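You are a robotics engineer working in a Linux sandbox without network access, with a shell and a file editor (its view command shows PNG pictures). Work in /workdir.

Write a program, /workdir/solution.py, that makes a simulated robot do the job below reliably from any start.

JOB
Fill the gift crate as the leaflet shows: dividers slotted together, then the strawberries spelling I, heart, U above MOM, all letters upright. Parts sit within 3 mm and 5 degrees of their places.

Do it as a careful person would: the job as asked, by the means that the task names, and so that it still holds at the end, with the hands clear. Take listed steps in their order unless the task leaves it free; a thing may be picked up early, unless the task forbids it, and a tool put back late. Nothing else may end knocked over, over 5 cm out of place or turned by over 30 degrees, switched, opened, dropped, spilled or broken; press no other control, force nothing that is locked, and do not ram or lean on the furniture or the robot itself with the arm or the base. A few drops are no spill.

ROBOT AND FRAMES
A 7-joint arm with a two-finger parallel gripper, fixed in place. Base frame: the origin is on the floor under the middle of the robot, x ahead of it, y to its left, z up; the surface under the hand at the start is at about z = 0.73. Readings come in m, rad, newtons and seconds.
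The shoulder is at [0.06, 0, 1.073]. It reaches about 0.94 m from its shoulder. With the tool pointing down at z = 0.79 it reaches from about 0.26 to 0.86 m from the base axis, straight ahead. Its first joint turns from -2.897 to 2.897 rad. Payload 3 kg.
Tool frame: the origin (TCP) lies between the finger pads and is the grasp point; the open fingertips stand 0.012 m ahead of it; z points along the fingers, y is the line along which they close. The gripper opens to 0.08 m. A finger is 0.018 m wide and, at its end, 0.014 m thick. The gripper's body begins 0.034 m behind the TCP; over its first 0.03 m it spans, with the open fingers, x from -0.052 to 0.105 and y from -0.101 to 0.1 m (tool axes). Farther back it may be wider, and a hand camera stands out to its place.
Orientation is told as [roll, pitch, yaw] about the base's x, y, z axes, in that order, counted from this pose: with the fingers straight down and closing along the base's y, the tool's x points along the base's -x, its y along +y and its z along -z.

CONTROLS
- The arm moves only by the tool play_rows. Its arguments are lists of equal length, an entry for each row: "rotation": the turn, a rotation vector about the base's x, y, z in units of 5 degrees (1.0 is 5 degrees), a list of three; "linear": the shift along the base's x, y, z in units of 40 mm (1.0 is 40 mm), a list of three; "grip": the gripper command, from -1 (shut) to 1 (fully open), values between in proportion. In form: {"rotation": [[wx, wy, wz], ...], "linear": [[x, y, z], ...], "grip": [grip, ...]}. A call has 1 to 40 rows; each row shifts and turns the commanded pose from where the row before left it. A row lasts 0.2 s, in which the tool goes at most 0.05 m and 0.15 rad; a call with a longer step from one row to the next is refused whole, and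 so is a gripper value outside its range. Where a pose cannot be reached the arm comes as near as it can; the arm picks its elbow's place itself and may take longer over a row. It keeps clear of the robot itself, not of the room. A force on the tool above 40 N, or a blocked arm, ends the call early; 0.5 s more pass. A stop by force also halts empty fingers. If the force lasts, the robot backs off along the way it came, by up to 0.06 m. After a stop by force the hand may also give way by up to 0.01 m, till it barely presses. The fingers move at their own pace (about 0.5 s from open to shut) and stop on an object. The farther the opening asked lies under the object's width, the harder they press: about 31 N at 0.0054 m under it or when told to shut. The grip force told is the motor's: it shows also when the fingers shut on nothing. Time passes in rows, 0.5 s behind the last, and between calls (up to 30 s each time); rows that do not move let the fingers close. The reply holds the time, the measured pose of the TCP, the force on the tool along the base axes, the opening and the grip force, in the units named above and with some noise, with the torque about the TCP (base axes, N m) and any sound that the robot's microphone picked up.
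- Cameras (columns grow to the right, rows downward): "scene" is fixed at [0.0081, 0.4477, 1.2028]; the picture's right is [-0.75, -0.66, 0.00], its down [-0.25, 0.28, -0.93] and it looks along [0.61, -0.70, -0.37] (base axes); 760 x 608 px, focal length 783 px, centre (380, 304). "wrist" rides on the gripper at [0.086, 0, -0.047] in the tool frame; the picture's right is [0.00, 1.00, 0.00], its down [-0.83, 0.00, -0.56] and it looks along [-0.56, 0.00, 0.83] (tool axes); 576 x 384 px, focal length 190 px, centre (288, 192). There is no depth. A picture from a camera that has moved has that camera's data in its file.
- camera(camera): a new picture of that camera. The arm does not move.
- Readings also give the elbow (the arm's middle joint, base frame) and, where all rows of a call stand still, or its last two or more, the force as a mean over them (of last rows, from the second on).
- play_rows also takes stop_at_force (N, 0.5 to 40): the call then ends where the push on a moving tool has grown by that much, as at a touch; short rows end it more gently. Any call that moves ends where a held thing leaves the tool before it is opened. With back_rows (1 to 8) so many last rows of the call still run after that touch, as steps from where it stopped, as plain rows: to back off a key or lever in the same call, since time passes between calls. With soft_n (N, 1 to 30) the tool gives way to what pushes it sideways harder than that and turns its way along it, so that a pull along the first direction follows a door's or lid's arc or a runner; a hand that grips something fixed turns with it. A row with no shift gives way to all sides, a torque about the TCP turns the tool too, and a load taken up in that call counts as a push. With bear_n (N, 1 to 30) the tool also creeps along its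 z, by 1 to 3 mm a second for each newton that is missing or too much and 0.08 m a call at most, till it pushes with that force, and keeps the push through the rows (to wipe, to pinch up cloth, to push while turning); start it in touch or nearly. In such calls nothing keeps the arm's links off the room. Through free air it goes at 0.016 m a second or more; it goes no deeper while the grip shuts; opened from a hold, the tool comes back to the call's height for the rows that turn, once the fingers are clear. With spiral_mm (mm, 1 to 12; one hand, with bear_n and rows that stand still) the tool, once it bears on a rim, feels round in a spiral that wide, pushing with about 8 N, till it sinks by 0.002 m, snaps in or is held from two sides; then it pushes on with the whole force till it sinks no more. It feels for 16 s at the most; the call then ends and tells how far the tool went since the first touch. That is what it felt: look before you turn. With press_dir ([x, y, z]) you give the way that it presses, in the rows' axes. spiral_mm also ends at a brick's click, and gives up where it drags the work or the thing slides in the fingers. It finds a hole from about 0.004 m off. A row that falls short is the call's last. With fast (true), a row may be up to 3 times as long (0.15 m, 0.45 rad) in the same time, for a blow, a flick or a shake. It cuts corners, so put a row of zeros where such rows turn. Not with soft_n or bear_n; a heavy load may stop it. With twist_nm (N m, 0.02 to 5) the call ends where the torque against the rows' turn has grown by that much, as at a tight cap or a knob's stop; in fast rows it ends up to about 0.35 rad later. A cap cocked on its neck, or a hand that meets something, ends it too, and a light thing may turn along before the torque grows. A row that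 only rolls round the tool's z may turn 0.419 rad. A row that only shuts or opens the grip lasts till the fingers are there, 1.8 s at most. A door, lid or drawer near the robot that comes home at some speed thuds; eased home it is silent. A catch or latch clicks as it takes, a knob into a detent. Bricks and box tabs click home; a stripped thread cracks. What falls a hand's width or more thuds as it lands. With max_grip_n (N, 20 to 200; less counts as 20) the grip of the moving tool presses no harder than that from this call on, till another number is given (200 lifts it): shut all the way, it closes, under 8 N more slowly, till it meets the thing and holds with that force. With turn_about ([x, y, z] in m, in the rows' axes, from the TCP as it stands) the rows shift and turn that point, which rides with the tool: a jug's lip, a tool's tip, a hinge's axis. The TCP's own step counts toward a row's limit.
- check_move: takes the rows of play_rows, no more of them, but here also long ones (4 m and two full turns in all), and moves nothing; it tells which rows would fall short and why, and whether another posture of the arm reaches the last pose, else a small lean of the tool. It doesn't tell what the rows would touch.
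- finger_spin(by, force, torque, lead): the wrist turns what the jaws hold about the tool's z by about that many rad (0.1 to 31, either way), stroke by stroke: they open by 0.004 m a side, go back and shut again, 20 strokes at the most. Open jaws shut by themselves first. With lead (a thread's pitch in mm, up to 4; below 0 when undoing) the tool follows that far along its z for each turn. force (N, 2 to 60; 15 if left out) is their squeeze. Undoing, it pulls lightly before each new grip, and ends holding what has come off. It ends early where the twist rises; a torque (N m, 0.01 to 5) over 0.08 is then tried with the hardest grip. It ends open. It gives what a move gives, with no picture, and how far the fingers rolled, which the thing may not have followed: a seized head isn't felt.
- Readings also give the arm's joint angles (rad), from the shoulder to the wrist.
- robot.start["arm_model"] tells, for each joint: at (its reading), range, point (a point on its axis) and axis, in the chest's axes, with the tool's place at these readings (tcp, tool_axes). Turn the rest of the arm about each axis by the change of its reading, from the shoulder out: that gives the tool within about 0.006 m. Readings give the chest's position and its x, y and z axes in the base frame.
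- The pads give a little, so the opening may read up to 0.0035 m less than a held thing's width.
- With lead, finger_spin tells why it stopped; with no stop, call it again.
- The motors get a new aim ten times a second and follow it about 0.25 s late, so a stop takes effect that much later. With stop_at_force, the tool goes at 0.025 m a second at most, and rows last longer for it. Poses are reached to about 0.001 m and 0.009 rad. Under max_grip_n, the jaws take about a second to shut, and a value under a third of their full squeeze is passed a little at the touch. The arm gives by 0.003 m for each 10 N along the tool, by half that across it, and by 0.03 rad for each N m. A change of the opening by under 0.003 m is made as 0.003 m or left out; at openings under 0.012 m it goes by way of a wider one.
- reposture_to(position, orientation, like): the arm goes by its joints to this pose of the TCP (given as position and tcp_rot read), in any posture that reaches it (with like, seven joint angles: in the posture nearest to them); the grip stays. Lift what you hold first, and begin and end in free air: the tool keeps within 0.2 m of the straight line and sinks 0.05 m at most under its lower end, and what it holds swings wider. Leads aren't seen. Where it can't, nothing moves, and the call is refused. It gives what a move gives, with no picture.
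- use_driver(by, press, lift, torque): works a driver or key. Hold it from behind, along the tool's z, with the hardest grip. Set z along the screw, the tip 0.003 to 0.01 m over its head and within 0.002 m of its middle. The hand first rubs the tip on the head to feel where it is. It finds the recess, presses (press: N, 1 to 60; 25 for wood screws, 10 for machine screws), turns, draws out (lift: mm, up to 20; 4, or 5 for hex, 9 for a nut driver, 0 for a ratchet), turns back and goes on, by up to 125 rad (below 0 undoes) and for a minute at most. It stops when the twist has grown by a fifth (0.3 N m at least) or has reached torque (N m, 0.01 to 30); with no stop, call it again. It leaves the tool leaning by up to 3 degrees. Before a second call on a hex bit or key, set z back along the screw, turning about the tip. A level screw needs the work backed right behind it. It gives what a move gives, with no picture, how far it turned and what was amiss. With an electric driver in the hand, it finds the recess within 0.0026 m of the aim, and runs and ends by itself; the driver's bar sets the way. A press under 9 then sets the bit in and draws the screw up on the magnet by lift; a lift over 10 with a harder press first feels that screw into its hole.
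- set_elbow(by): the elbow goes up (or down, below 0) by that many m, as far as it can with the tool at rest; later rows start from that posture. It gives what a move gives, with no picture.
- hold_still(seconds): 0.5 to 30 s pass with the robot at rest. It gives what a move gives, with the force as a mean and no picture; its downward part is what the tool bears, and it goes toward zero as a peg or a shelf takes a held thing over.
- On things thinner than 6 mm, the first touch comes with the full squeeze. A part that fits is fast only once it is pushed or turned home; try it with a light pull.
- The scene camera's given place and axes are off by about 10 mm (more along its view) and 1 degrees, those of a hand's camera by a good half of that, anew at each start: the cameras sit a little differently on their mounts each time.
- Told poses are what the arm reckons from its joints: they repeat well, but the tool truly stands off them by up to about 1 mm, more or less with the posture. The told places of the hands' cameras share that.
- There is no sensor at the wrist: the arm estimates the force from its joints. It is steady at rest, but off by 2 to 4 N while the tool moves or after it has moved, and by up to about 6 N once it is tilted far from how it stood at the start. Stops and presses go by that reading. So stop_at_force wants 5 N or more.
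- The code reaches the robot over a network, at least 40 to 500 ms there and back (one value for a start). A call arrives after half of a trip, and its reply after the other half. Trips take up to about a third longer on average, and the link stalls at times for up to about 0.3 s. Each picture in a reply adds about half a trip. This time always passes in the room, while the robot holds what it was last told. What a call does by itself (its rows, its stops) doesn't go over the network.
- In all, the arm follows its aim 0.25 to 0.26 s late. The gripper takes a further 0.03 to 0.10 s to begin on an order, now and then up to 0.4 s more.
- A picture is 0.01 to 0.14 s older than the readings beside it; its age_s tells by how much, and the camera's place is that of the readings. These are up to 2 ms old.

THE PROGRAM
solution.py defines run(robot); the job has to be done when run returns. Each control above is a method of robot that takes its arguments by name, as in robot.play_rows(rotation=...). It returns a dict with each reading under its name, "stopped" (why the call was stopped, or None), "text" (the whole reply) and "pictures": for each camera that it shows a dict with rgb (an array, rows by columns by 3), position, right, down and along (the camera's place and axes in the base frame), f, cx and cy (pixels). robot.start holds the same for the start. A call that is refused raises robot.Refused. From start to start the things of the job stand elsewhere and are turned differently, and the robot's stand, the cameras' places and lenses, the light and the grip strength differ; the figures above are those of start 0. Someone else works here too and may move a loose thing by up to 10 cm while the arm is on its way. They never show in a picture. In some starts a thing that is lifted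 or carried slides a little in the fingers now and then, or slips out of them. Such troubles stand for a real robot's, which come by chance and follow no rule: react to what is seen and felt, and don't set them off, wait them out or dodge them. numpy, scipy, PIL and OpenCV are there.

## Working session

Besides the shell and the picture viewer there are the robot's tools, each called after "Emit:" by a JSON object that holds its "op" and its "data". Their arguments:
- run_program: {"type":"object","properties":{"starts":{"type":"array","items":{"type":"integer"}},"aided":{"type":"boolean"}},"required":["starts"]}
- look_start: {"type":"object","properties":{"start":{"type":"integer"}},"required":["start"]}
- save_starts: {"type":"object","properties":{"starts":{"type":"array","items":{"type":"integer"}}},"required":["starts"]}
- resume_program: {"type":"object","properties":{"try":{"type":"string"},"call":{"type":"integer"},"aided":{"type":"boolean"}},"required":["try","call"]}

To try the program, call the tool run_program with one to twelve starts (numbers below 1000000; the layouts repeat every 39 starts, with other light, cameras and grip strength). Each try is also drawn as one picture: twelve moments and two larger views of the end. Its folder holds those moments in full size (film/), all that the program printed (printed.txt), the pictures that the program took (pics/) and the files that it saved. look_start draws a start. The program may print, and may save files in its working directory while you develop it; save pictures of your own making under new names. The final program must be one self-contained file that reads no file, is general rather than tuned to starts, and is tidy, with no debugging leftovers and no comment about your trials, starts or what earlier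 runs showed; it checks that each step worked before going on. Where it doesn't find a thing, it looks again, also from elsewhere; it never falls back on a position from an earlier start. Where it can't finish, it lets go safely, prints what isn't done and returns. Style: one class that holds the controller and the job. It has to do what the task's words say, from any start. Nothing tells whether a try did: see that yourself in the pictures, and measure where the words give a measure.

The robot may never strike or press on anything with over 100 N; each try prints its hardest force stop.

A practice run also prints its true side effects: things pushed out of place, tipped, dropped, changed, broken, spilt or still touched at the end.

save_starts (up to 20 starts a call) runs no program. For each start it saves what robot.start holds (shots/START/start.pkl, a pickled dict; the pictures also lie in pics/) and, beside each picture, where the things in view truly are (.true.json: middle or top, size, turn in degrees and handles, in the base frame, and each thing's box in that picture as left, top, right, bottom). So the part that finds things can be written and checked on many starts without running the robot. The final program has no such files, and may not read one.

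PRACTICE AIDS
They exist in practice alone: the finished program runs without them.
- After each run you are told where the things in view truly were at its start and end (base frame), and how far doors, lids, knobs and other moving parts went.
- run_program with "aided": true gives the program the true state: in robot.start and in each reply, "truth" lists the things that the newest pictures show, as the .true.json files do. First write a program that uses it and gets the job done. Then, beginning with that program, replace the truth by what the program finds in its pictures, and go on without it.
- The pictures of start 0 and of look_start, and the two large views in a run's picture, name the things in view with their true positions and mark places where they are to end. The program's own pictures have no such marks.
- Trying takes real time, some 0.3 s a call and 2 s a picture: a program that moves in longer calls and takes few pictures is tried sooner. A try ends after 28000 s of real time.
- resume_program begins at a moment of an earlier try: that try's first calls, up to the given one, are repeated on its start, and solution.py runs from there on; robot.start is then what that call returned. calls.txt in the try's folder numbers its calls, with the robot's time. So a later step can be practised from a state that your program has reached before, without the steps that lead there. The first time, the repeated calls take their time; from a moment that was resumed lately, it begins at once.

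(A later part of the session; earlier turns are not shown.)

```bash
cd /workdir && sed -n 1,370p src/e_job.py
```

```text
# ---------------------------------------------------------------- controller and job

class GiftCrateJob:
    """Each place is filled in rounds of finding, taking, putting and measuring a part. A step that doesn't work
    raises RuntimeError, and the next round goes on from whatever the hand holds and the camera sees."""

    def __init__(self, robot):
        self.robot = robot
        self.held = self.stray = None
        self.read(robot.start)
        self.aim, self.opening = self.hand, OPEN
        self.told_camera = inv(self.hand) @ make_view(robot.start["pictures"]["wrist"]).told
        self.mount, self.calibrated = np.eye(4), False
        self.crate = self.rack = self.leaflet = None
        self.loose, self.bare_spots = [], []
        self.start_afresh()
        self.filled, self.beyond_reach = set(), []
        self.troubled = self.cramped = False

    # ------------------------------------------------------------ moving

    def read(self, reply):
        self.hand = frame(Rotation.from_euler("xyz", reply["tcp_rot"]).as_matrix(), reply["position"])
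        self.width = reply["grip_width"]

    def play(self, poses, **options):
        """Takes the hand through the poses, one to a row. Tells why it was stopped, if it was."""
        for first in range(0, len(poses), 40):
            chain = [self.aim] + poses[first:first + 40]
            steps = list(zip(chain, chain[1:]))
            reply = self.robot.play_rows(
                rotation=[(to_twist(b @ inv(a))[3:] / (5 * DEG)).tolist() for a, b in steps],
                linear=[((b - a)[:3, 3] / 0.04).tolist() for a, b in steps],
                grip=[self.opening / 0.04 - 1] * len(steps), **options)
            self.read(reply)
            stopped = reply["stopped"] or ("out of reach" if "out of reach" in reply["text"] else None)
            self.aim = self.hand if stopped else chain[-1] @ from_twist(0.4 * to_twist(inv(chain[-1]) @ self.hand))
            self.check_held(stopped)
            if stopped:
                return stopped
        return None

    def check_held(self, stopped):
        if self.held and ("left the tool" in (stopped or "")
                          or self.width < (1.2 if is_divider(self.held.shape) else 18) * MM):
            self.stray, self.held = thing(self.held.shape, self.hand @ self.held.pose, sure=False), None
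            raise RuntimeError("it slipped out of the fingers")

    def path(self, goals, step, swing=0.14):
        poses = [self.aim]
        for goal in goals:
            poses += between(poses[-1], goal, step, swing)
        return poses[1:]

    def move(self, *goals, step=30 * MM):
        poses = self.path(goals, step)
        stopped = self.play(poses + poses[-1:])
        if stopped == "out of reach":
            self.beyond_reach.append(goals[-1])
            self.cramped = True
        if stopped:
            raise RuntimeError(f"a move was stopped: {stopped}")

    def can_reach(self, hand):
        return reachable(hand) and not any(swing_between(hand, other) < 25 * DEG and apart(hand, other)
                                           < 0.015 + 0.2 * tilt_of(other) for other in self.beyond_reach)

    def unfold(self):
        """Brings the arm back to its usual posture, with the hand upright and well over the table."""
        self.cramped = False
        self.play(self.path([raised(self.aim, max(0, TABLE_Z + 0.15 - self.lowest(self.aim)))], 20 * MM))
        x, y, _ = within_reach(pulled_in(self.hand, 0.03))[:3, 3]
        heading = azimuth((x, y))
        self.read(self.robot.reposture_to(position=[x, y, TABLE_Z + 0.25], orientation=[0, 0, heading],
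                                          like=[heading, 0, 0, 2.1, 0, 1, 0]))
        self.aim = self.hand

    def feel(self, *goals, force=8):
        """Goes slowly through the goals until something is touched. Tells how far is left to go."""
        self.play(self.path(goals, 4 * MM, 0.02), stop_at_force=force)
        return (inv(goals[-1]) @ self.hand)[2, 3]

    def settle(self, goal, within):
        for _ in range(3):
            if apart(self.hand, goal) < within:
                break
            self.aim = self.hand
            self.move(goal)

    def set_grip(self, opening, **options):
        self.opening = min(opening, OPEN)
        self.play([self.aim] * 2, **options)

    def lowest(self, hand):
        """The height of the lowest point of the hand and of what it holds."""
        points = corners_of(hand_boxes(self.opening)).reshape(-1, 3)
        if self.held:
            points = np.vstack([points, apply(self.held.pose, self.held.shape.solid)])
        return apply(hand, points)[:, 2].min()

    def travel(self, goal):
        """Up, across and down to the goal, drawing back from the leaflet where that is in the way."""
        if apart(self.aim, goal) < 15 * MM and swing_between(self.aim, goal) < 15 * DEG:
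            return self.move(goal)
        depth = max(hand[2, 3] - self.lowest(hand) for hand in [self.aim] + self.path([goal], 1))
        z = depth + (LADEN_PASS_Z if self.held else EMPTY_PASS_Z)
        up, over = (raised(hand, max(0, z - hand[2, 3])) for hand in (self.aim, goal))
        leaflet = [self.leaflet] if self.leaflet else []
        for back in (0, 0.04, 0.08, 0.14):
            goals = [up] + [pulled_in(hand, back) for hand in (up, over) if back] + [over, goal]
            if all(clearance(hand, OPEN, leaflet) > 5 * MM for hand in self.path(goals, 0.02)):
                break
        return self.move(*goals, step=(25 if self.held else 40) * MM)

    # ------------------------------------------------------------ what is known

    def target(self, index):
        return self.crate.pose @ PLACES[index].within

    def contents(self, but=None):
        return [thing(PLACES[index].shape, self.target(index)) for index in self.filled - {but}]

    def things(self, but=None):
        known = [self.crate, self.rack, self.leaflet] + self.contents() + self.loose
        return [other for other in known if other and other is not but]

    def missing(self):
        return [place.shape for index, place in enumerate(PLACES) if index not in self.filled]

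    def found(self, shape):
        return [part for part in self.loose if part.shape is shape and part.sure]

    def note_loose(self, parts):
        """Newly seen parts replace those known at their places, and the oldest of their kind."""
        kept, missing = [], self.missing()
        for part in sorted(parts + self.loose, key=lambda each: not each.sure):
            room = sum(shape is part.shape for shape in missing) - sum(each.shape is part.shape for each in kept)
            if room > 0 and all(norm(middle_of(part) - middle_of(each)) > (8 if is_divider(each.shape) else 22) * MM
                                for each in kept):
                kept.append(part)
        self.loose = kept

    def forget(self, part):
        self.loose = [other for other in self.loose if other is not part]

    def note_crate(self, found):
        """The crate is the same when turned half round; the message keeps the direction it had."""
        if not found or found.quality < 0.7 or (self.calibrated and abs(found.pose[2, 3] - TABLE_Z) > 5 * MM):
            return False
        heading = yaw_of(self.crate.pose) if self.filled else azimuth(found.pose[:3, 3]) - 80 * DEG
        if abs(wrap(yaw_of(found.pose) - heading)) > np.pi / 2:
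            found.pose = found.pose @ level(0, 0, 0, np.pi)
        self.crate = found
        return True

    # ------------------------------------------------------------ looking

    def look(self):
        view = make_view(self.robot.camera(camera="wrist")["pictures"]["wrist"], self.mount)
        view.hand = view.told @ inv(self.told_camera)
        view.screens = [(view.hand, finger_boxes(self.width, (1 if self.calibrated else 7) * MM))]
        return screened(view, [self.leaflet] if self.leaflet else [])

    def look_over(self, point, height, ahead=0.0, turned=0.0, pitch=0.0):
        hand = level(*point[:2], TABLE_Z + height, azimuth(point) + turned * DEG)
        hand = within_reach(hand @ frame(turn(y=pitch * DEG), (ahead, 0, 0)))
        while clearance(hand, OPEN, [self.leaflet] if self.leaflet else []) < 10 * MM:
            hand = pulled_in(hand, 0.02)
        if not self.held:
            self.opening = OPEN
        self.travel(hand)
        return self.look()

    def look_around(self, point, height):
        """Views of a point from three sides."""
        turns = (90, 5, -80) if wrist_turn(self.hand) > 5 * DEG else (-80, 5, 90)
        return [self.look_over(point, height, turned=turned) for turned in turns]

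    def stations(self, first_side):
        """Points of the table around the crate, beginning on its left (1) or right (-1)."""
        middle = self.crate.pose[:3, 3] if self.crate else np.array(self.robot.start["position"])
        ahead = outward(middle)
        left = np.cross((0, 0, 1), ahead)
        for out, aside in ((0, 0.24), (0, 0), (-0.17, 0.2), (-0.17, 0), (-0.05, 0.36), (0.1, 0.24),
                           (0, -0.24), (-0.17, -0.2)):
            yield middle + out * ahead + aside * first_side * left

    def see_crate(self, view):
        """Finds the crate in this view, where it last was or elsewhere."""
        if self.held:
            view = screened(view, [thing(self.held.shape, view.hand @ self.held.pose)])
        if self.crate:
            near = screened(view, self.contents() + self.loose)
            if self.note_crate(find_crate_near(near, self.crate.pose, 12 * MM, self.calibrated)):
                return True
        return self.note_crate(find_crate(view, self.calibrated))

    def locate_crate(self):
        """A view from high over the crate."""
        for _ in range(3):
            if self.crate:
                view = self.look_over(self.crate.pose[:3, 3], 0.22, -0.04)
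                if self.see_crate(view):
                    return view
            if not any(self.see_crate(self.look_over(point, 0.22)) for point in self.stations(1)):
                break
        raise RuntimeError("the crate was not found")

    def calibrate(self):
        """Finds how the camera sits on the hand from views of the crate from several sides."""
        views, matches, misfit = [], [], np.inf
        for height, ahead, turned, pitch in ((0.11, 0, 0, 0), (0.08, 0, -90, 0), (0.11, -0.04, -30, -20),
                                             (0.12, 0.02, 30, 20), (0.08, 0, 90, 0), (0.08, 0, 150, 0)):
            view = self.look_over(self.crate.pose[:3, 3], height, ahead, turned, pitch)
            found = find_crate_near(view, self.crate.pose, 25 * MM, calibrated=False)
            if found and found.quality > 0.65:
                views.append(view)
                matches += found.matches
                self.mount, self.crate.pose, misfit = solve_mount(views, matches, self.crate.pose)
        self.calibrated = len(views) >= 5 and misfit < 1.2
        if not self.calibrated:
            self.mount = np.eye(4)
            raise RuntimeError("the views of the crate don't agree")

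    def see_leaflet(self):
        view = self.locate_crate()
        middle = self.crate.pose[:3, 3]
        view.screens = view.screens[:1]
        pose = find_leaflet(view, middle + 0.2 * outward(middle))
        if pose is not None:
            self.leaflet = thing(LEAFLET, pose)

    def see_table(self):
        """Notes patches of bare table before the crate, where a berry can be set down and taken anew."""
        middle = self.crate.pose[:3, 3]
        view = self.look_over(middle - 0.16 * outward(middle), 0.2)
        bare, places = from_above(view, greenness(view).astype(np.float32), TABLE_Z, 10 * MM)
        room = cv2.distanceTransform((bare > 0.4).astype(np.uint8), cv2.DIST_L2, 5) * 10 * MM
        reach = norm(places[..., :2] - SHOULDER[:2], axis=2)
        fit_for_use = (room > 45 * MM) & (reach > 0.34) & (reach < 0.72)
        self.bare_spots = list(zip(places[fit_for_use], room[fit_for_use]))

    def see_berries(self, view):
        seen = find_berries(screened(view, [self.crate] + self.contents()), self.missing())
        for part in seen:
            part.sure = part.quality > SURE
        self.note_loose([part for part in seen if all(apart(part.pose, each.pose) > 22 * MM for each in self.contents())])

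    def see_dividers(self, view):
        view = screened(view, [self.crate])
        found = find_rack(view, self.crate.pose)
        if found and found.quality > 0.6:
            standing = find_dividers_in(view, found.pose)
            if standing or not self.rack or apart(found.pose, self.rack.pose) < 0.12:
                self.rack = found
            self.note_loose(standing)

    def see_part(self, view, part):
        """Finds a loose part again from the one view that the hand has above it."""
        view = screened(view, self.things(but=part))
        if hasattr(part, "edges"):
            found = fit([view], part.shape, part.pose, (1, 1, 1, 2, 2, 2), (3, 2, 2))
            return part if found.quality > 0.4 and norm(middle_of(found) - middle_of(part)) < 5 * MM else None
        if is_divider(part.shape):
            starts = search(view, part.shape, [part.pose @ level(0, 0, 0, a * DEG) for a in (-2, 0, 2)], 6 * MM)
            found = best_of(fit([view], part.shape, start, (3, 5, 0.5, 0.5, 0.3, 5), (3, 2, 2)) for start in starts)
        else:
            found = find_berry_near(view, part.shape, part.pose[:3, 3], 14 * MM)
        return found if found and found.quality > SURE else None

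    def see_held(self, view):
        """Measures how the held part sits in the fingers; it is taken to have slid only where the picture shows so."""
        shape, fits, view = self.held.shape, [], screened(view, [self.crate] + self.contents())
        swings, freedom = ((0, 4, -4), (0.4, 1, 1, 0.3, 0.4, 1)) if is_divider(shape) else ((0,), (1, 3, 2, 0.5, 0.5, 4))
        for slid, swung in product((0, 3, 6, 9), swings):
            pose = view.hand @ frame(turn(y=swung * DEG), (0, 0, -slid * MM)) @ self.held.pose
            found = fit([view], shape, pose, freedom, (3, 2, 2, 2))
            found.quality -= 0.01 * slid + 0.1 * bool(swung)
            fits.append(found)
        found = best_of(fits)
        self.held.pose = inv(view.hand) @ found.pose
        return found

    def find_in(self, views, guess, radius):
        """Finds the crate, if it is near, and then a part that may lie any way up."""
        before = self.crate.pose
        if apart(guess.pose, before) < 0.16 and self.see_crate(views[1]):
            near = [screened(view, self.contents() + self.loose + [guess]) for view in views]
            self.note_crate(fit(near, CRATE, self.crate.pose, (3, 3, 0.5, 0.1, 0.1, 3), (2, 2)))
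            if is_over(guess.pose, before):
                guess = thing(guess.shape, self.crate.pose @ inv(before) @ guess.pose)
        known = [other for other in self.things() if other.sure]
        found = find_anyhow(views, guess, known, radius)
        within = inv(self.crate.pose) @ found.pose
        if not is_divider(found.shape) and tilt_of(within) < 4 * DEG and abs(within[2, 3] - CRATE_FLOOR) < 2.5 * MM \
                and is_over(found.pose, self.crate.pose):
            standing = self.crate.pose @ level(*within[:2, 3], CRATE_FLOOR, yaw_of(within))
            found.pose = fit([screened(view, known) for view in views], found.shape, standing,
                             (3, 3, 0.01, 0.01, 0.01, 5), (2, 2)).pose
        return found

    def examine(self, guess):
        """Measures a part from close by. Notes it as a loose one if it is surely there."""
        found = self.find_in(self.look_around(middle_of(guess), 0.11), guess, 30 * MM)
        if found.sure:
            self.note_loose([found])
        return found

    def search_for(self, shape, last_seen=None):
        """Looks for a part where it was last seen and then all over the table, however it may lie."""
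        see = self.see_dividers if is_divider(shape) else self.see_berries
        wanted = sum(each is shape for each in self.missing())
        if last_seen is None:
            see(self.locate_crate())
            kin = [part.pose[:3, 3] for part in self.loose if is_divider(part.shape) == is_divider(shape)]
            if kin:
                see(self.look_over(np.mean(kin, axis=0), 0.11 if is_divider(shape) else 0.17, 0.02))
            wanted = 1
        for point in [last_seen] * (last_seen is not None) + list(self.stations(1 if is_divider(shape) else -1)):
            if len(self.found(shape)) >= wanted:
                break
            views = self.look_around(point, 0.17)
            see(views[1])
            if len(self.found(shape)) < wanted:
                self.examine(self.find_in(views, thing(shape, level(*point[:2], TABLE_Z)), 0.13))

    # ------------------------------------------------------------ taking

    def goals(self, shape, target, in_hand):
        """The hand's poses that bring a held part to the target; a divider may go in either way round."""
        flips = (0, np.pi) if is_divider(shape) else (0,)
        hands = [target @ level(0, 0, 0, flip) @ inv(in_hand) for flip in flips]
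        return sorted(filter(self.can_reach, hands), key=wrist_strain)

    def start_afresh(self):
        """Forgets the grips and drags that didn't help. The limit tells how poor a grip is still worth trying."""
        self.failed_grips, self.drags, self.grip_limit = [], [], GRIP_LIMIT

    def plan_grip(self, part, target):
        """The best way to take a part: firm, clear of other things, and leading straight to the target."""
        others, best = self.things(but=part), SimpleNamespace(cost=np.inf)
        for way in sorted(grips(part), key=lambda each: each.cost):
            if way.cost >= best.cost:
                break
            lift = -min(headroom(way.hand, way.opening, others), 0)
            way.hand = raised(way.hand, lift)
            if lift > way.spare or not (self.can_reach(way.hand) and self.can_reach(backed(way.hand))):
                continue
            gap = clearance(way.hand, way.opening, others, HOVER) / MM
            way.cost += 3 * np.clip(4 - gap, 0, 3) + 25 * max(0, 1 - gap) + 50 * max(0, -0.5 - gap)
            if way.kind == "across" and not self.goals(part.shape, target, inv(way.hand) @ part.pose):
                way.cost += 25
            way.cost += 30 * sum(norm((way.hand - hand)[:3, 3]) < 9 * MM and swing_between(way.hand, hand) < 25 * DEG
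                                 for hand in self.failed_grips)
            if way.cost < best.cost:
                best = way
        return best

    def hover(self, part, target):
        way = self.plan_grip(part, target)
        if way.cost == np.inf:
            raise RuntimeError("the fingers can't get at it")
        self.opening = way.opening
        self.travel(backed(way.hand))
        return way

    def approach(self, part, target):
        """Brings the open hand over a part and makes sure that it is still there. Returns the planned grip."""
```

```bash
cd /workdir && sed -n 371,710p src/e_job.py; cat dbg.py; cat tr.sh
```

```text
        for _ in range(3):
            self.hover(part, target)
            found = self.see_part(self.look(), part)
            if not found:
                raise RuntimeError("it is no longer where it was")
            before, part.pose = part.pose, found.pose
            if apart(before, part.pose) < 8 * MM and swing_between(before, part.pose) < 12 * DEG:
                break
        return self.hover(part, target)

    def drag(self, part):
        """Draws a part that leaves the fingers no room towards free table, with the shut fingers on top of it."""
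        others, middle = self.things(but=part), middle_of(part)
        shift = way_out(self.look_over(middle, 0.17), part, others, self.drags)
        outline = apply(part.pose, part.shape.solid)
        top = outline[norm(outline[:, :2] - middle[:2], axis=1) < 20 * MM, 2].max()
        hand = roomiest([level(*(middle + share * shift + aside)[:2], top + FINGERTIP, yaw * DEG)
                         for share in (0, 0.2) for aside in oval((4 * MM, 4 * MM), 0, 4) for yaw in range(0, 360, 10)],
                        0, others)
        self.forget(part)
        self.drags.append(shift)
        self.stray, self.opening, self.grip_limit = part, 0.0, GRIP_LIMIT + 90
        self.travel(raised(hand, 20 * MM))
        self.feel(raised(hand, -10 * MM), force=6)
        self.stray = thing(part.shape, frame(None, shift) @ part.pose)
        self.play(self.path([frame(None, shift) @ self.aim], 3 * MM), bear_n=6)
        self.aim = self.hand
        self.move(backed(self.aim), step=15 * MM)

    def scoop(self, way):
        """Raises a divider that lies on the rim: the ledge behind one pad lifts its top edge while the other
        pad holds its foot, until it stands between the fingers."""
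        start = way.hand
        for pad, opening, ledge in SCOOP[1:]:
            self.opening = opening * MM
            self.move(start @ level(0, way.side * (pad + opening / 2 - 12) * MM, (ledge + 3) * MM), step=4 * MM)

    def grip(self, part, target):
        """Shuts the fingers on a part where it lies. Returns the way that it is held."""
        self.forget(part)
        self.stray = part
        way = self.approach(part, target)
        self.failed_grips.append(way.hand)
        self.grip_limit -= 45
        self.move(backed(way.hand, 30 * MM))
        left = self.feel(way.hand)
        if left > 2.5 * MM:
            raise RuntimeError("the fingers met something on their way down")
        if way.kind == "edges":
            self.move(raised(way.hand, max(left, 0) + 0.3 * MM))
        in_hand = inv(self.hand) @ part.pose
        if way.kind == "scoop":
            self.scoop(way)
            in_hand = level(in_hand[0, 3], 0, -22 * MM)
        self.set_grip(0.0, max_grip_n=200 if way.kind in ("faces", "scoop") else 20)
        if not (1.2 * MM < self.width < 27 * MM if is_divider(part.shape) else 22 * MM < self.width < way.opening - MM):
            raise RuntimeError("the fingers missed it")
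        if way.kind == "faces":
            upright = np.sign(in_hand[2, 2])
            length_way = unit(in_hand[:3, 0] * [1, 0, 1])
            across = np.array([0, upright * np.sign(length_way[0]), 0])
            in_hand[:3, :3] = np.c_[length_way, across, np.cross(length_way, across)]
        if way.kind != "pinch":
            in_hand[1, 3] -= apply(in_hand, part.shape.middle)[1]
        self.held = SimpleNamespace(shape=part.shape, pose=in_hand, direct=way.kind in ("faces", "scoop", "across"))
        self.stray = None
        return way

    def take(self, part, target):
        way = self.grip(part, target)
        self.move(raised(self.aim, 12 * MM), step=6 * MM)
        if way.kind == "faces" and is_over(part.pose, self.crate.pose) and not self.see_crate(self.look()):
            self.feel(way.hand)
            self.let_go()
            raise RuntimeError("the crate came up with it")
        self.start_afresh()

    # ------------------------------------------------------------ putting

    def let_go(self, expected=None, wider=12 * MM):
        """Opens and backs off. What was held is then expected at this pose, and has to be looked at."""
        if self.held:
            self.stray = thing(self.held.shape, self.hand @ self.held.pose if expected is None else expected)
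        self.held = None
        self.set_grip(self.width + wider)
        self.move(backed(self.aim), step=15 * MM)

    def is_ready(self, target):
        """Whether the held part can go to its target in this grip."""
        shape, pose = self.held.shape, self.held.pose
        if is_divider(shape):
            middle = apply(pose, shape.middle)
            sits_well = self.width < 7 * MM and fingers_fit(shape, middle[0])
        else:
            sits_well = abs(pose[1, 2]) < 0.16
        return self.held.direct and sits_well and tilt_of(pose) < 25 * DEG and bool(self.goals(shape, target, pose))

    def aim_at(self, index):
        """Brings the held part over its place, checking part and crate in one picture.
        Returns the hand's pose that seats it."""
        def seating():
            if not self.is_ready(self.target(index)):
                raise RuntimeError("it can't go into its place in this grip")
            return self.goals(self.held.shape, self.target(index), self.held.pose)[0]

        for _ in range(4):
            goal = seating()
            if is_divider(self.held.shape):
                self.travel(raised(goal, 32 * MM))
            elif apart(self.aim, goal) > 10 * MM or swing_between(self.aim, goal) > 12 * DEG:
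                self.travel(raised(goal, 44 * MM))
            view = self.look()
            self.see_held(view)
            if not self.see_crate(view):
                self.locate_crate()
            elif apart(goal, seating()) < 5 * MM:
                return seating()
        self.held.direct = False
        raise RuntimeError("it doesn't come to rest over its place")

    def insert_divider(self, index):
        """One end goes into its slot first and slides up to the wall; the other end then fits too."""
        seat = self.aim_at(index) @ self.held.pose
        side, half = np.sign(-self.held.pose[2, 0] or 1), self.held.shape.length / 2
        steps = [seat @ frame(turn(y=side * rise * MM / (2 * half)), (side * (half + shift * MM), 0, lift * MM))
                 @ level(-side * half, 0, 0) @ inv(self.held.pose)
                 for shift, lift, rise in ((-1.5, 29, 18), (-1.5, 15, 18), (1.5, 15, 18), (2.5, 15, 3),
                                           (1.7, 10, 0), (1.7, -1, 0))]
        self.move(steps[0])
        left = self.feel(*steps[1:], force=12)
        self.let_go(seat if left < 6 * MM else None)

    def press_home(self, part, index):
        """Pushes a divider that stands in its slots down with the shut fingers, nearer to its higher end."""
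        target = self.target(index)
        low, high = divider_feet(part, target)[np.argsort(divider_feet(part, target)[:, 2])]
        along = 0.6 * high[0] * (high[2] - low[2] > 3 * MM)
        hand = min((target @ level(along, 0, DIVIDER_HEIGHT + FINGERTIP, flip) for flip in (0, np.pi)), key=wrist_strain)
        self.forget(part)
        self.stray, self.opening = thing(part.shape, target), 0.0
        self.travel(raised(hand, 25 * MM))
        self.feel(raised(hand, -3 * MM), force=22)
        self.move(backed(hand), step=15 * MM)

    def lay_on_rim(self, index):
        """Lays the held divider flat across the crate's rim, from where it can be scooped up the right way."""
        shape = self.held.shape
        along = apply(self.held.pose, shape.middle)[0]
        if self.width < 7 * MM:
            lying = frame(turn(x=-22 * DEG)) @ level(0, 0, -25 * MM) @ level(along, 0, 0)
        else:
            slope = np.arcsin(self.held.pose[2, 0] * np.sign(self.held.pose[0, 0]))
            lying = frame(turn(y=-slope), apply(self.held.pose, shape.middle)) @ level(0, 0, -3 * MM)
        place = raised(self.target(index), DIVIDER_HEIGHT)
        spots = ([place @ level(0, 0, 0, np.pi / 2)] if shape is LONG
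                 else [place @ level(side * 16 * MM, 0, 0) for side in (1, -1)])
        hands = [spot @ level(0, 0, 0, flip) @ inv(lying) for spot in spots for flip in (0, np.pi)]
        hand = roomiest(hands, 40 * MM, self.things())
        self.travel(raised(hand, 25 * MM))
        self.feel(hand, force=6)
        self.let_go(wider=OPEN if self.width < 7 * MM else 10 * MM)

    def set_berry(self, index):
        goal = self.aim_at(index)
        fingers = apply(goal, corners_of(finger_boxes(self.width)))[..., 2].min()
        goal = raised(goal, max(0, self.crate.pose[2, 3] + CRATE_HEIGHT + 1.5 * MM - fingers))
        self.move(raised(goal, np.clip((self.aim - goal)[2, 3], 0, 30 * MM)))
        if self.feel(goal) > 2.5 * MM:
            self.held.direct = False
            raise RuntimeError("it met something over its cell")
        self.settle(goal, 1 * MM)
        self.let_go(self.target(index), wider=10 * MM)

    def nudge(self, part, index):
        """Slides a berry that stands in its cell to its place. The fingers only reach its top, too little to lift it."""
        self.grip(part, self.target(index))
        self.start_afresh()
        goal = self.target(index) @ inv(self.held.pose)
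        self.move(raised(goal, self.aim[2, 3] - goal[2, 3] + 0.5 * MM), step=2 * MM)
        self.let_go(self.target(index), wider=10 * MM)

    def park(self, index):
        """Sets the held berry down on the table, as upright as may be and turned as its place wants."""
        shape, others = self.held.shape, self.things()
        releases = []
        for lean, tilt in zip(RELEASE_LEANS, tilt_left(self.held.pose[:3, 2])):
            hand = frame(lean, (0, 0, TABLE_Z))
            hand = raised(hand, TABLE_Z - apply(hand @ self.held.pose, shape.hull)[:, 2].min())
            drop = max(0, -headroom(hand, self.width + 12 * MM, []))
            releases.append((max(tilt / DEG, 10) + 0.1 * tilt / DEG + 0.5 * drop / MM, raised(hand, drop)))
        release = min(releases, key=lambda entry: entry[0])[1]
        heading = yaw_of(self.target(index)) - yaw_of(release @ self.held.pose)
        solids = cKDTree(np.vstack([apply(other.pose, other.shape.solid)[:, :2] for other in others]))
        spots = sorted(self.bare_spots, key=lambda spot: norm(spot[0] - self.hand[:3, 3])
                       - 4 * min(spot[1], solids.query(spot[0][:2])[0], 80 * MM))
        for (spot, _), off in product(spots[:200:5], sorted(range(-180, 180, 15), key=abs)):
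            hand = level(*spot[:2], 0, heading + off * DEG) @ release
            if self.can_reach(hand) and reachable(raised(hand, 0.06)) and clearance(hand, OPEN, others) > 8 * MM:
                self.travel(raised(hand, 15 * MM))
                self.feel(raised(hand, 0.5 * MM), force=6)
                return self.let_go()
        self.see_table()
        raise RuntimeError("there is no room to set it down")

    def set_down(self):
        """Lowers what is held until it touches, on bare table if any is known, and lets go."""
        if self.bare_spots:
            spot, _ = max(self.bare_spots, key=lambda each: each[1])
            self.travel(frame(self.aim[:3, :3], spot + [0, 0, 0.1]))
            self.bare_spots = [each for each in self.bare_spots if norm(each[0] - spot) > 80 * MM]
        self.feel(raised(self.aim, TABLE_Z - self.lowest(self.aim)), force=6)
        self.let_go()

    def put(self, index):
        divider = is_divider(self.held.shape)
        if self.is_ready(self.target(index)):
            (self.insert_divider if divider else self.set_berry)(index)
        else:
            (self.lay_on_rim if divider else self.park)(index)

    # ------------------------------------------------------------ the job

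    def is_seated(self, part, index, patience):
        """Whether a part lies at its place. At first it is held to well within what the job allows."""
        shift, swing = misplacement(part, self.target(index))
        return shift < (2.5 - 0.7 * patience) * MM and swing < (4.3 - 1.0 * patience) * DEG

    def prepare(self):
        if not self.crate:
            self.note_crate(find_crate(make_view(self.robot.start["pictures"]["wrist"]), False))
        self.see_leaflet()
        self.calibrate()
        self.see_leaflet()
        self.see_table()

    def advance(self, index, patience):
        """One round of work on a place."""
        shape = PLACES[index].shape
        if not self.calibrated:
            self.prepare()
        if self.held and self.held.shape is not shape:
            return self.set_down()
        if self.stray:
            stray, self.stray = self.stray, None
            found = self.examine(stray) if stray.sure else stray
            if not found.sure:
                self.search_for(stray.shape, middle_of(stray))
            elif found.shape is shape and self.is_seated(found, index, patience):
                self.forget(found)
                return self.filled.add(index)
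            elif found.shape is shape and is_nearly_home(found, self.target(index)):
                return (self.press_home if is_divider(shape) else self.nudge)(found, index)
        if not self.held:
            if not self.found(shape):
                self.search_for(shape)
            if not self.found(shape):
                raise RuntimeError("it was not found")
            part = min(self.found(shape), key=lambda each: apart(each.pose, self.crate.pose))
            if self.plan_grip(part, self.target(index)).cost > self.grip_limit:
                return self.drag(part)
            self.take(part, self.target(index))
        return self.put(index)

    def back_off(self):
        """Gets the hand clear of whatever stopped it."""
        self.aim = self.hand
        if self.lowest(self.hand) < LADEN_PASS_Z:
            if not self.held and self.opening == 0:
                self.set_grip(self.width + 10 * MM)
            self.play(self.path([backed(self.aim, 30 * MM)], 10 * MM))
        if self.cramped:
            self.unfold()

    def attempt(self, name, step, *arguments):
        """Gives what a step gives. Where it doesn't work, says why, and the next attempt first backs off."""
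        try:
            if self.troubled:
                self.troubled = False
                self.back_off()
            return step(*arguments)
        except (RuntimeError, ValueError, cv2.error, self.robot.Refused) as trouble:
            print(f"{name}: {trouble}")
            self.troubled = True
            return None

    def fill(self, index):
        name = PLACES[index].shape.name
        for count in range(ROUNDS):
            if index not in self.filled:
                self.attempt(name, self.advance, index, np.clip((14 - count) / 8, 0, 1))
        for _ in range(3):
            if self.held:
                self.attempt(name, self.set_down)
        self.start_afresh()
        return index in self.filled

    def review(self):
        """Looks the filled crate over. Gives the places whose berries seem to have been disturbed."""
        self.locate_crate()
        views = self.look_around(self.crate.pose[:3, 3], 0.13)
        self.note_crate(fit([screened(view, self.contents()) for view in views], CRATE, self.crate.pose,
                            (3, 3, 0.5, 0.1, 0.1, 3), (2, 2)))
        doubtful = []
        for index in sorted(self.filled):
            if not is_divider(PLACES[index].shape):
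                others = [self.crate] + self.contents(but=index)
                found = fit([screened(view, others) for view in views], PLACES[index].shape, self.target(index),
                            (4, 4, 0.3, 0.3, 0.3, 8))
                if found.quality < SURE or not self.is_seated(found, index, patience=0.5):
                    doubtful.append(index)
        return doubtful

    def withdraw(self):
        self.move(raised(self.aim, max(0, TABLE_Z + 0.2 - self.aim[2, 3])))

    def run(self):
        for index, place in enumerate(PLACES):
            if not self.fill(index) and is_divider(place.shape):
                break
        else:
            for _ in range(3):
                doubtful = self.attempt("last look", self.review)
                if doubtful == []:
                    break
                for index in doubtful or []:
                    self.filled.remove(index)
                    self.stray = thing(PLACES[index].shape, self.target(index))
                    self.fill(index)
        self.attempt("hand", self.withdraw)
        undone = [shape.name for shape in self.missing()]
        print(f"Not in place: {', '.join(undone)}." if undone else "The crate is filled.")


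def run(robot):
    GiftCrateJob(robot).run()


# ================= DEV ONLY
import pickle as _pk, time as _tm, traceback as _tb, sys as _sys
_DROP=None
_LOG=[]; _TXT=[]; _DEP=[0]; _U=np.array([MM,MM,MM,DEG,DEG,DEG])
def _fmt(x):
    if isinstance(x,np.ndarray) and x.shape==(4,4): return '<%.1f %.1f %.1f y%.1f t%.1f>'%(*(x[:3,3]*1e3),yaw_of(x)/DEG,tilt_of(x)/DEG)
    if isinstance(x,np.ndarray) and x.shape==(6,): return str((x/_U).round(1).tolist())
    if isinstance(x,np.ndarray): return str(x.round(3).tolist()) if x.size<7 else 'arr'
    if isinstance(x,SimpleNamespace):
        if hasattr(x,'image'): return 'view'
        if hasattr(x,'shape'): return x.shape.name+(_fmt(x.pose) if hasattr(x,'pose') else '')+(' q%.2f'%x.quality if hasattr(x,'quality') else '')+(' e%.2f m%.2f'%(x.edges,x.merit) if hasattr(x,'edges') else '')+(' n%.2f/%.2f'%tuple(x.notch) if hasattr(x,'notch') else '')
        if hasattr(x,'cost') and hasattr(x,'kind'): return '%s c%.0f o%.0f %s'%(x.kind,x.cost,x.opening*1e3,_fmt(x.hand))
        return getattr(x,'name','ns')
    if isinstance(x,(tuple,list)): return '('+', '.join(map(_fmt,x[:9]))+')'
    if isinstance(x,float): return '%.4f'%x
    return str(x)
def _say(s): _TXT.append('  '*_DEP[0]+s)
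class _Proxy:
    def __init__(s,r): s.r=r; s.start=r.start; s.Refused=r.Refused; _LOG.append(('start',r.start)); s.n=0; s.p=0; s.job=None; s.dropped=set(); s.rng=np.random.default_rng(int(_tm.time()*1e3)%2**31)
    def __getattr__(s,name):
        def f(**kw):
            j=s.job; cut=False
            if name=='play_rows' and j.held and len(kw['grip'])>5 and 'stop_at_force' not in kw and _DROP:
                key=j.held.shape.name+str(len(j.filled)); rate=_DROP[0 if j.held.shape.body is None else 1]
                if key not in s.dropped and s.rng.random()<rate:
                    k=int(s.rng.uniform(.15,.95)*len(kw['grip'])); k=min(k,int(s.rng.integers(2,6))) if s.rng.random()<.7 else k; cut=True; kw={a:b[:k+2] for a,b in kw.items()}; kw['grip']=[-1 if i<k else 1 for i in range(len(kw['grip']))]
                s.dropped.add(key)
            r=getattr(s.r,name)(**kw)
            if cut: r=dict(r,stopped='DEV DROP the held thing left the tool'); j.opening=.08
            s.n+=1; r2=dict(r); j=s.job
            if name=='camera':
                r2['state']=dict(mount=j.mount,crate=j.crate and j.crate.pose,held=j.held and (j.held.shape.name,j.held.pose.copy()),loose=[(p.shape.name,p.pose) for p in j.loose if p.sure],rack=j.rack and j.rack.pose,stray=j.stray and (j.stray.shape.name,j.stray.pose),width=j.width,leaflet=j.leaflet and j.leaflet.pose,filled=sorted(j.filled))
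                _say('#%d PIC %d'%(s.n,s.p)); s.p+=1
            else:
                t=r['text'].split('\n'); snd=[l for l in t if 'ound' in l or 'heard' in l]
                _say('#%d t%.0f %s rows %d -> %s y%.1f w%.1f gf%.0f F%s %s %s'%(s.n,r['time'],name,len(kw.get('grip',[])),(np.array(r['position'])*1e3).round(1).tolist(),r['tcp_rot'][2]/DEG,r['grip_width']*1e3,r['gripper_force'],np.round(r['force']).tolist(),(r['stopped'] or '')[:60] or ('REACH' if 'reach' in r['text'] else ''),snd or ''))
            _LOG.append(('pic' if name=='camera' else name,r2)); return r
        return f
_QUIET={'read','play','path','move','contents','things','missing','goals','look','note_loose','note_crate','set_grip','target','found','forget','lowest','check_held','stations','travel','look_over','is_ready','put','can_reach','start_afresh','attempt','hover','advance','approach','see_leaflet_'}
_KEY={'long divider':'long','short divider':'short','berry I':'white','berry heart':'red','berry U':'pink','berry M':'brown','berry O':'beige'}
def _truth(f):
    tr=[r for t,r in _LOG if r.get('truth')]
    if not tr: return ''
    c=[t for r in tr[-3:][::-1] for t in r['truth'] if t['name'].startswith(_KEY[f.shape.name])]
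    if not c: return 'TRUTH none'
    p=apply(f.pose,[0,MM,19*MM] if f.shape.body is not None else f.shape.middle); t=min(c,key=lambda t:round(norm(t['centre']-p)/.02))
    return 'TRUTH d%s tilt%d dyaw%.0f'%(((p-t['centre'])*1e3).round(1).tolist(),t['tilt'],wrap(2*(np.arctan2(f.pose[1,0],f.pose[0,0])-t['yaw']*DEG))/2/DEG)
def _wrap(name,fn):
    def g(self,*a,**k):
        _say(name+_fmt(a)); i=len(_TXT); _DEP[0]+=1
        try: r=fn(self,*a,**k)
        except Exception as e: _DEP[0]-=1; _say('!! %s: %r'%(name,e)); raise
        _DEP[0]-=1; x=''
        if name=='see_crate': x=' '+_fmt(self.crate)
        if name in('see_berries','see_dividers'): x=' '+_fmt(self.loose)
        if name=='see_held' and self.held: x=' inhand '+_fmt(to_twist(inv(level(0,0,0,round(yaw_of(self.held.pose)/(np.pi/2))*np.pi/2))@self.held.pose))
        if name in('find_in','see_part','see_held') and r is not None: x+=' '+_truth(r)
        if name=='is_seated': x=' off %.1fmm %.1fdeg'%tuple(np.array(misplacement(a[0],self.target(a[1])))/[MM,DEG])
        if name=='is_seated':
            w=inv(self.target(a[1]))@a[0].pose; x+=' rel %s'%np.r_[w[:3,3]*1e3,yaw_of(w)/DEG].round(1).tolist()
        if name=='calibrate': x=_fmt(to_twist(self.mount))
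        if name=='see_leaflet': x=_fmt(self.leaflet)
        if r is not None or x:
            if len(_TXT)==i: _TXT[-1]+=' = '+_fmt(r)+x
            else: _say('= '+_fmt(r)+x)
        return r
    return g
for _n,_f in list(vars(GiftCrateJob).items()):
    if callable(_f) and not _n.startswith('_') and _n not in _QUIET and not isinstance(_f,staticmethod): setattr(GiftCrateJob,_n,_wrap(_n,_f))
_fa=find_anyhow
def find_anyhow(views,guess,known,radius):
    f=_fa(views,guess,known,radius)
    _LOG.append(('find',dict(pic=sum(t=='pic' for t,r in _LOG),guess=(guess.shape.name,guess.pose),known=[(k.shape.name,k.pose) for k in known],radius=radius,pose=f.pose))); return f
def run(robot):
    p=_Proxy(robot); t0=_tm.process_time()
    try:
        p.job=GiftCrateJob(p); p.job.run()
    except BaseException: print(_tb.format_exc()[-500:])
    tr=[r for t,r in _LOG if r.get('truth')]
    if tr:
        T=tr[-1]['truth']; c=[t for t in T if t['name']=='gift crate']
        if c and p.job.crate:
            C=level(*c[0]['centre'][:2],.73,c[0]['yaw']*DEG)
            if abs(wrap(yaw_of(C)-yaw_of(p.job.crate.pose)))>1.5: C=C@level(0,0,0,np.pi)
            o=[]
            for k,pl in enumerate(PLACES):
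                b=pl.shape.body is not None; P=C@pl.within@level(0,MM*b,0); key=['long','short','short','white','red','pink','brown','beige','brown'][k]
                c=[t for t in T if t['name'].startswith(key)]
                if not c: o.append(key+'?'); continue
                t=min(c,key=lambda t:norm(np.array(t['centre'][:2])-P[:2,3])); d=apply(inv(P),t['centre'])*1e3; a=wrap(t['yaw']*DEG-yaw_of(P))
                o.append('%.0f,%.0f,%.0f/%.0f%s'%(d[0],d[1],t['foot_top_z'][0]*1e3-736,(a if b else wrap(2*a)/2)/DEG,'t%d'%t['tilt'] if t['tilt'] else ''))
            print('ERR',' '.join(o))
    print('calls',p.n,'pics',p.p,'cpu %.0f'%(_tm.process_time()-t0))
    open('trace.txt','w').write('\n'.join(_TXT)+'\n'); _pk.dump(_LOG,open('log.pkl','wb'))
#!/bin/bash
# tr.sh RUN FROM COUNT : condensed trace
python - "$@" <<'P'
import sys,re
run=sys.argv[1]; a=int(sys.argv[2]); n=int(sys.argv[3]); out=[]; pic=0; call=0
for l in open(f'/workdir/runs/{run}/trace.txt'):
    l=l.strip(); m=re.match(r'#(\d+)',l)
    if m: call=m[1]
    if 'PIC' in l: pic=l.split()[-1]; continue
    if m and ('stopped' not in l and 'DEV' not in l and 'REACH' not in l or 'changed by' in l): continue
    if re.match(r'(look_around|= \(?view|feel|settle|examine|find_in|aim_at|let_go|take|locate_crate|see_table|back_off|= <|= True$|see_leaflet|= Noneleaf)',l): continue
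    if l.startswith('see_crate') and 'True' in l and len(sys.argv)<5: continue
    if l.startswith('= ') and 'TRUTH' not in l and '<' in l: continue
    if l.startswith('!!') and out and out[-1].split(': ')[-1]==l[:150].split(': ')[-1]: continue
    l=re.sub(r'^(plan_grip|see_part|is_seated|see_held|see_crate)\(.*?\) = ',r'\1 ',l); l=re.sub(r'(\d)\.\d(?=[ >])',r'\1',l).replace(' divider','').replace('berry ','').replace('RuntimeError','')
    if l.startswith('see_berries') or l.startswith('see_div'): l=re.sub(r' y-?\d+ t\d+>','>',l).replace('(view) = None','')
    out.append(f'{call}/{pic} '+l[:150])
print(len(out)); print('\n'.join(out[a:a+n]))
P
```

```bash
cd /workdir && ls runs | tail -12 && for r in 028_start26 028_start32; do echo == $r; grep -n "see_crate.*True" runs/$r/trace.txt | sed 's/.*True//' | awk '{k=int($2/3)" "int($3/3); print}' | python -c "
import sys,re
last=None
for i,l in enumerate(sys.stdin):
    m=re.findall(r'-?\d+\.\d',l)
    v=[float(x) for x in m[:4]]
    if last is None or abs(v[0]-last[0])+abs(v[1]-last[1])>4: print(i,l.strip())
    last=v
"; done
```

```text
026_start23
027_start24
027_start25
027_start26
027_start27
027_start28
028_start26
028_start30
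028_start31
028_start32
028_start34
028_start35
== 028_start26
0 crate<451.9 410.6 725.5 y25.8 t0.2> q0.80
1 crate<448.5 406.4 729.6 y26.2 t0.0> q0.78
22 crate<481.1 435.6 729.8 y5.1 t0.0> q0.85
== 028_start32
0 crate<566.7 -79.3 731.8 y-102.7 t0.1> q0.89
4 crate<567.8 -74.7 729.2 y-102.6 t0.0> q0.92
16 crate<571.7 -69.8 728.8 y-100.9 t0.0> q0.89
18 crate<575.0 -76.0 729.0 y-101.6 t0.0> q0.87
20 crate<568.6 -62.2 729.1 y-105.8 t0.0> q0.85
27 crate<587.8 -64.7 729.3 y-98.4 t0.1> q0.84
28 crate<597.6 -53.3 729.0 y-99.3 t0.0> q0.81
```

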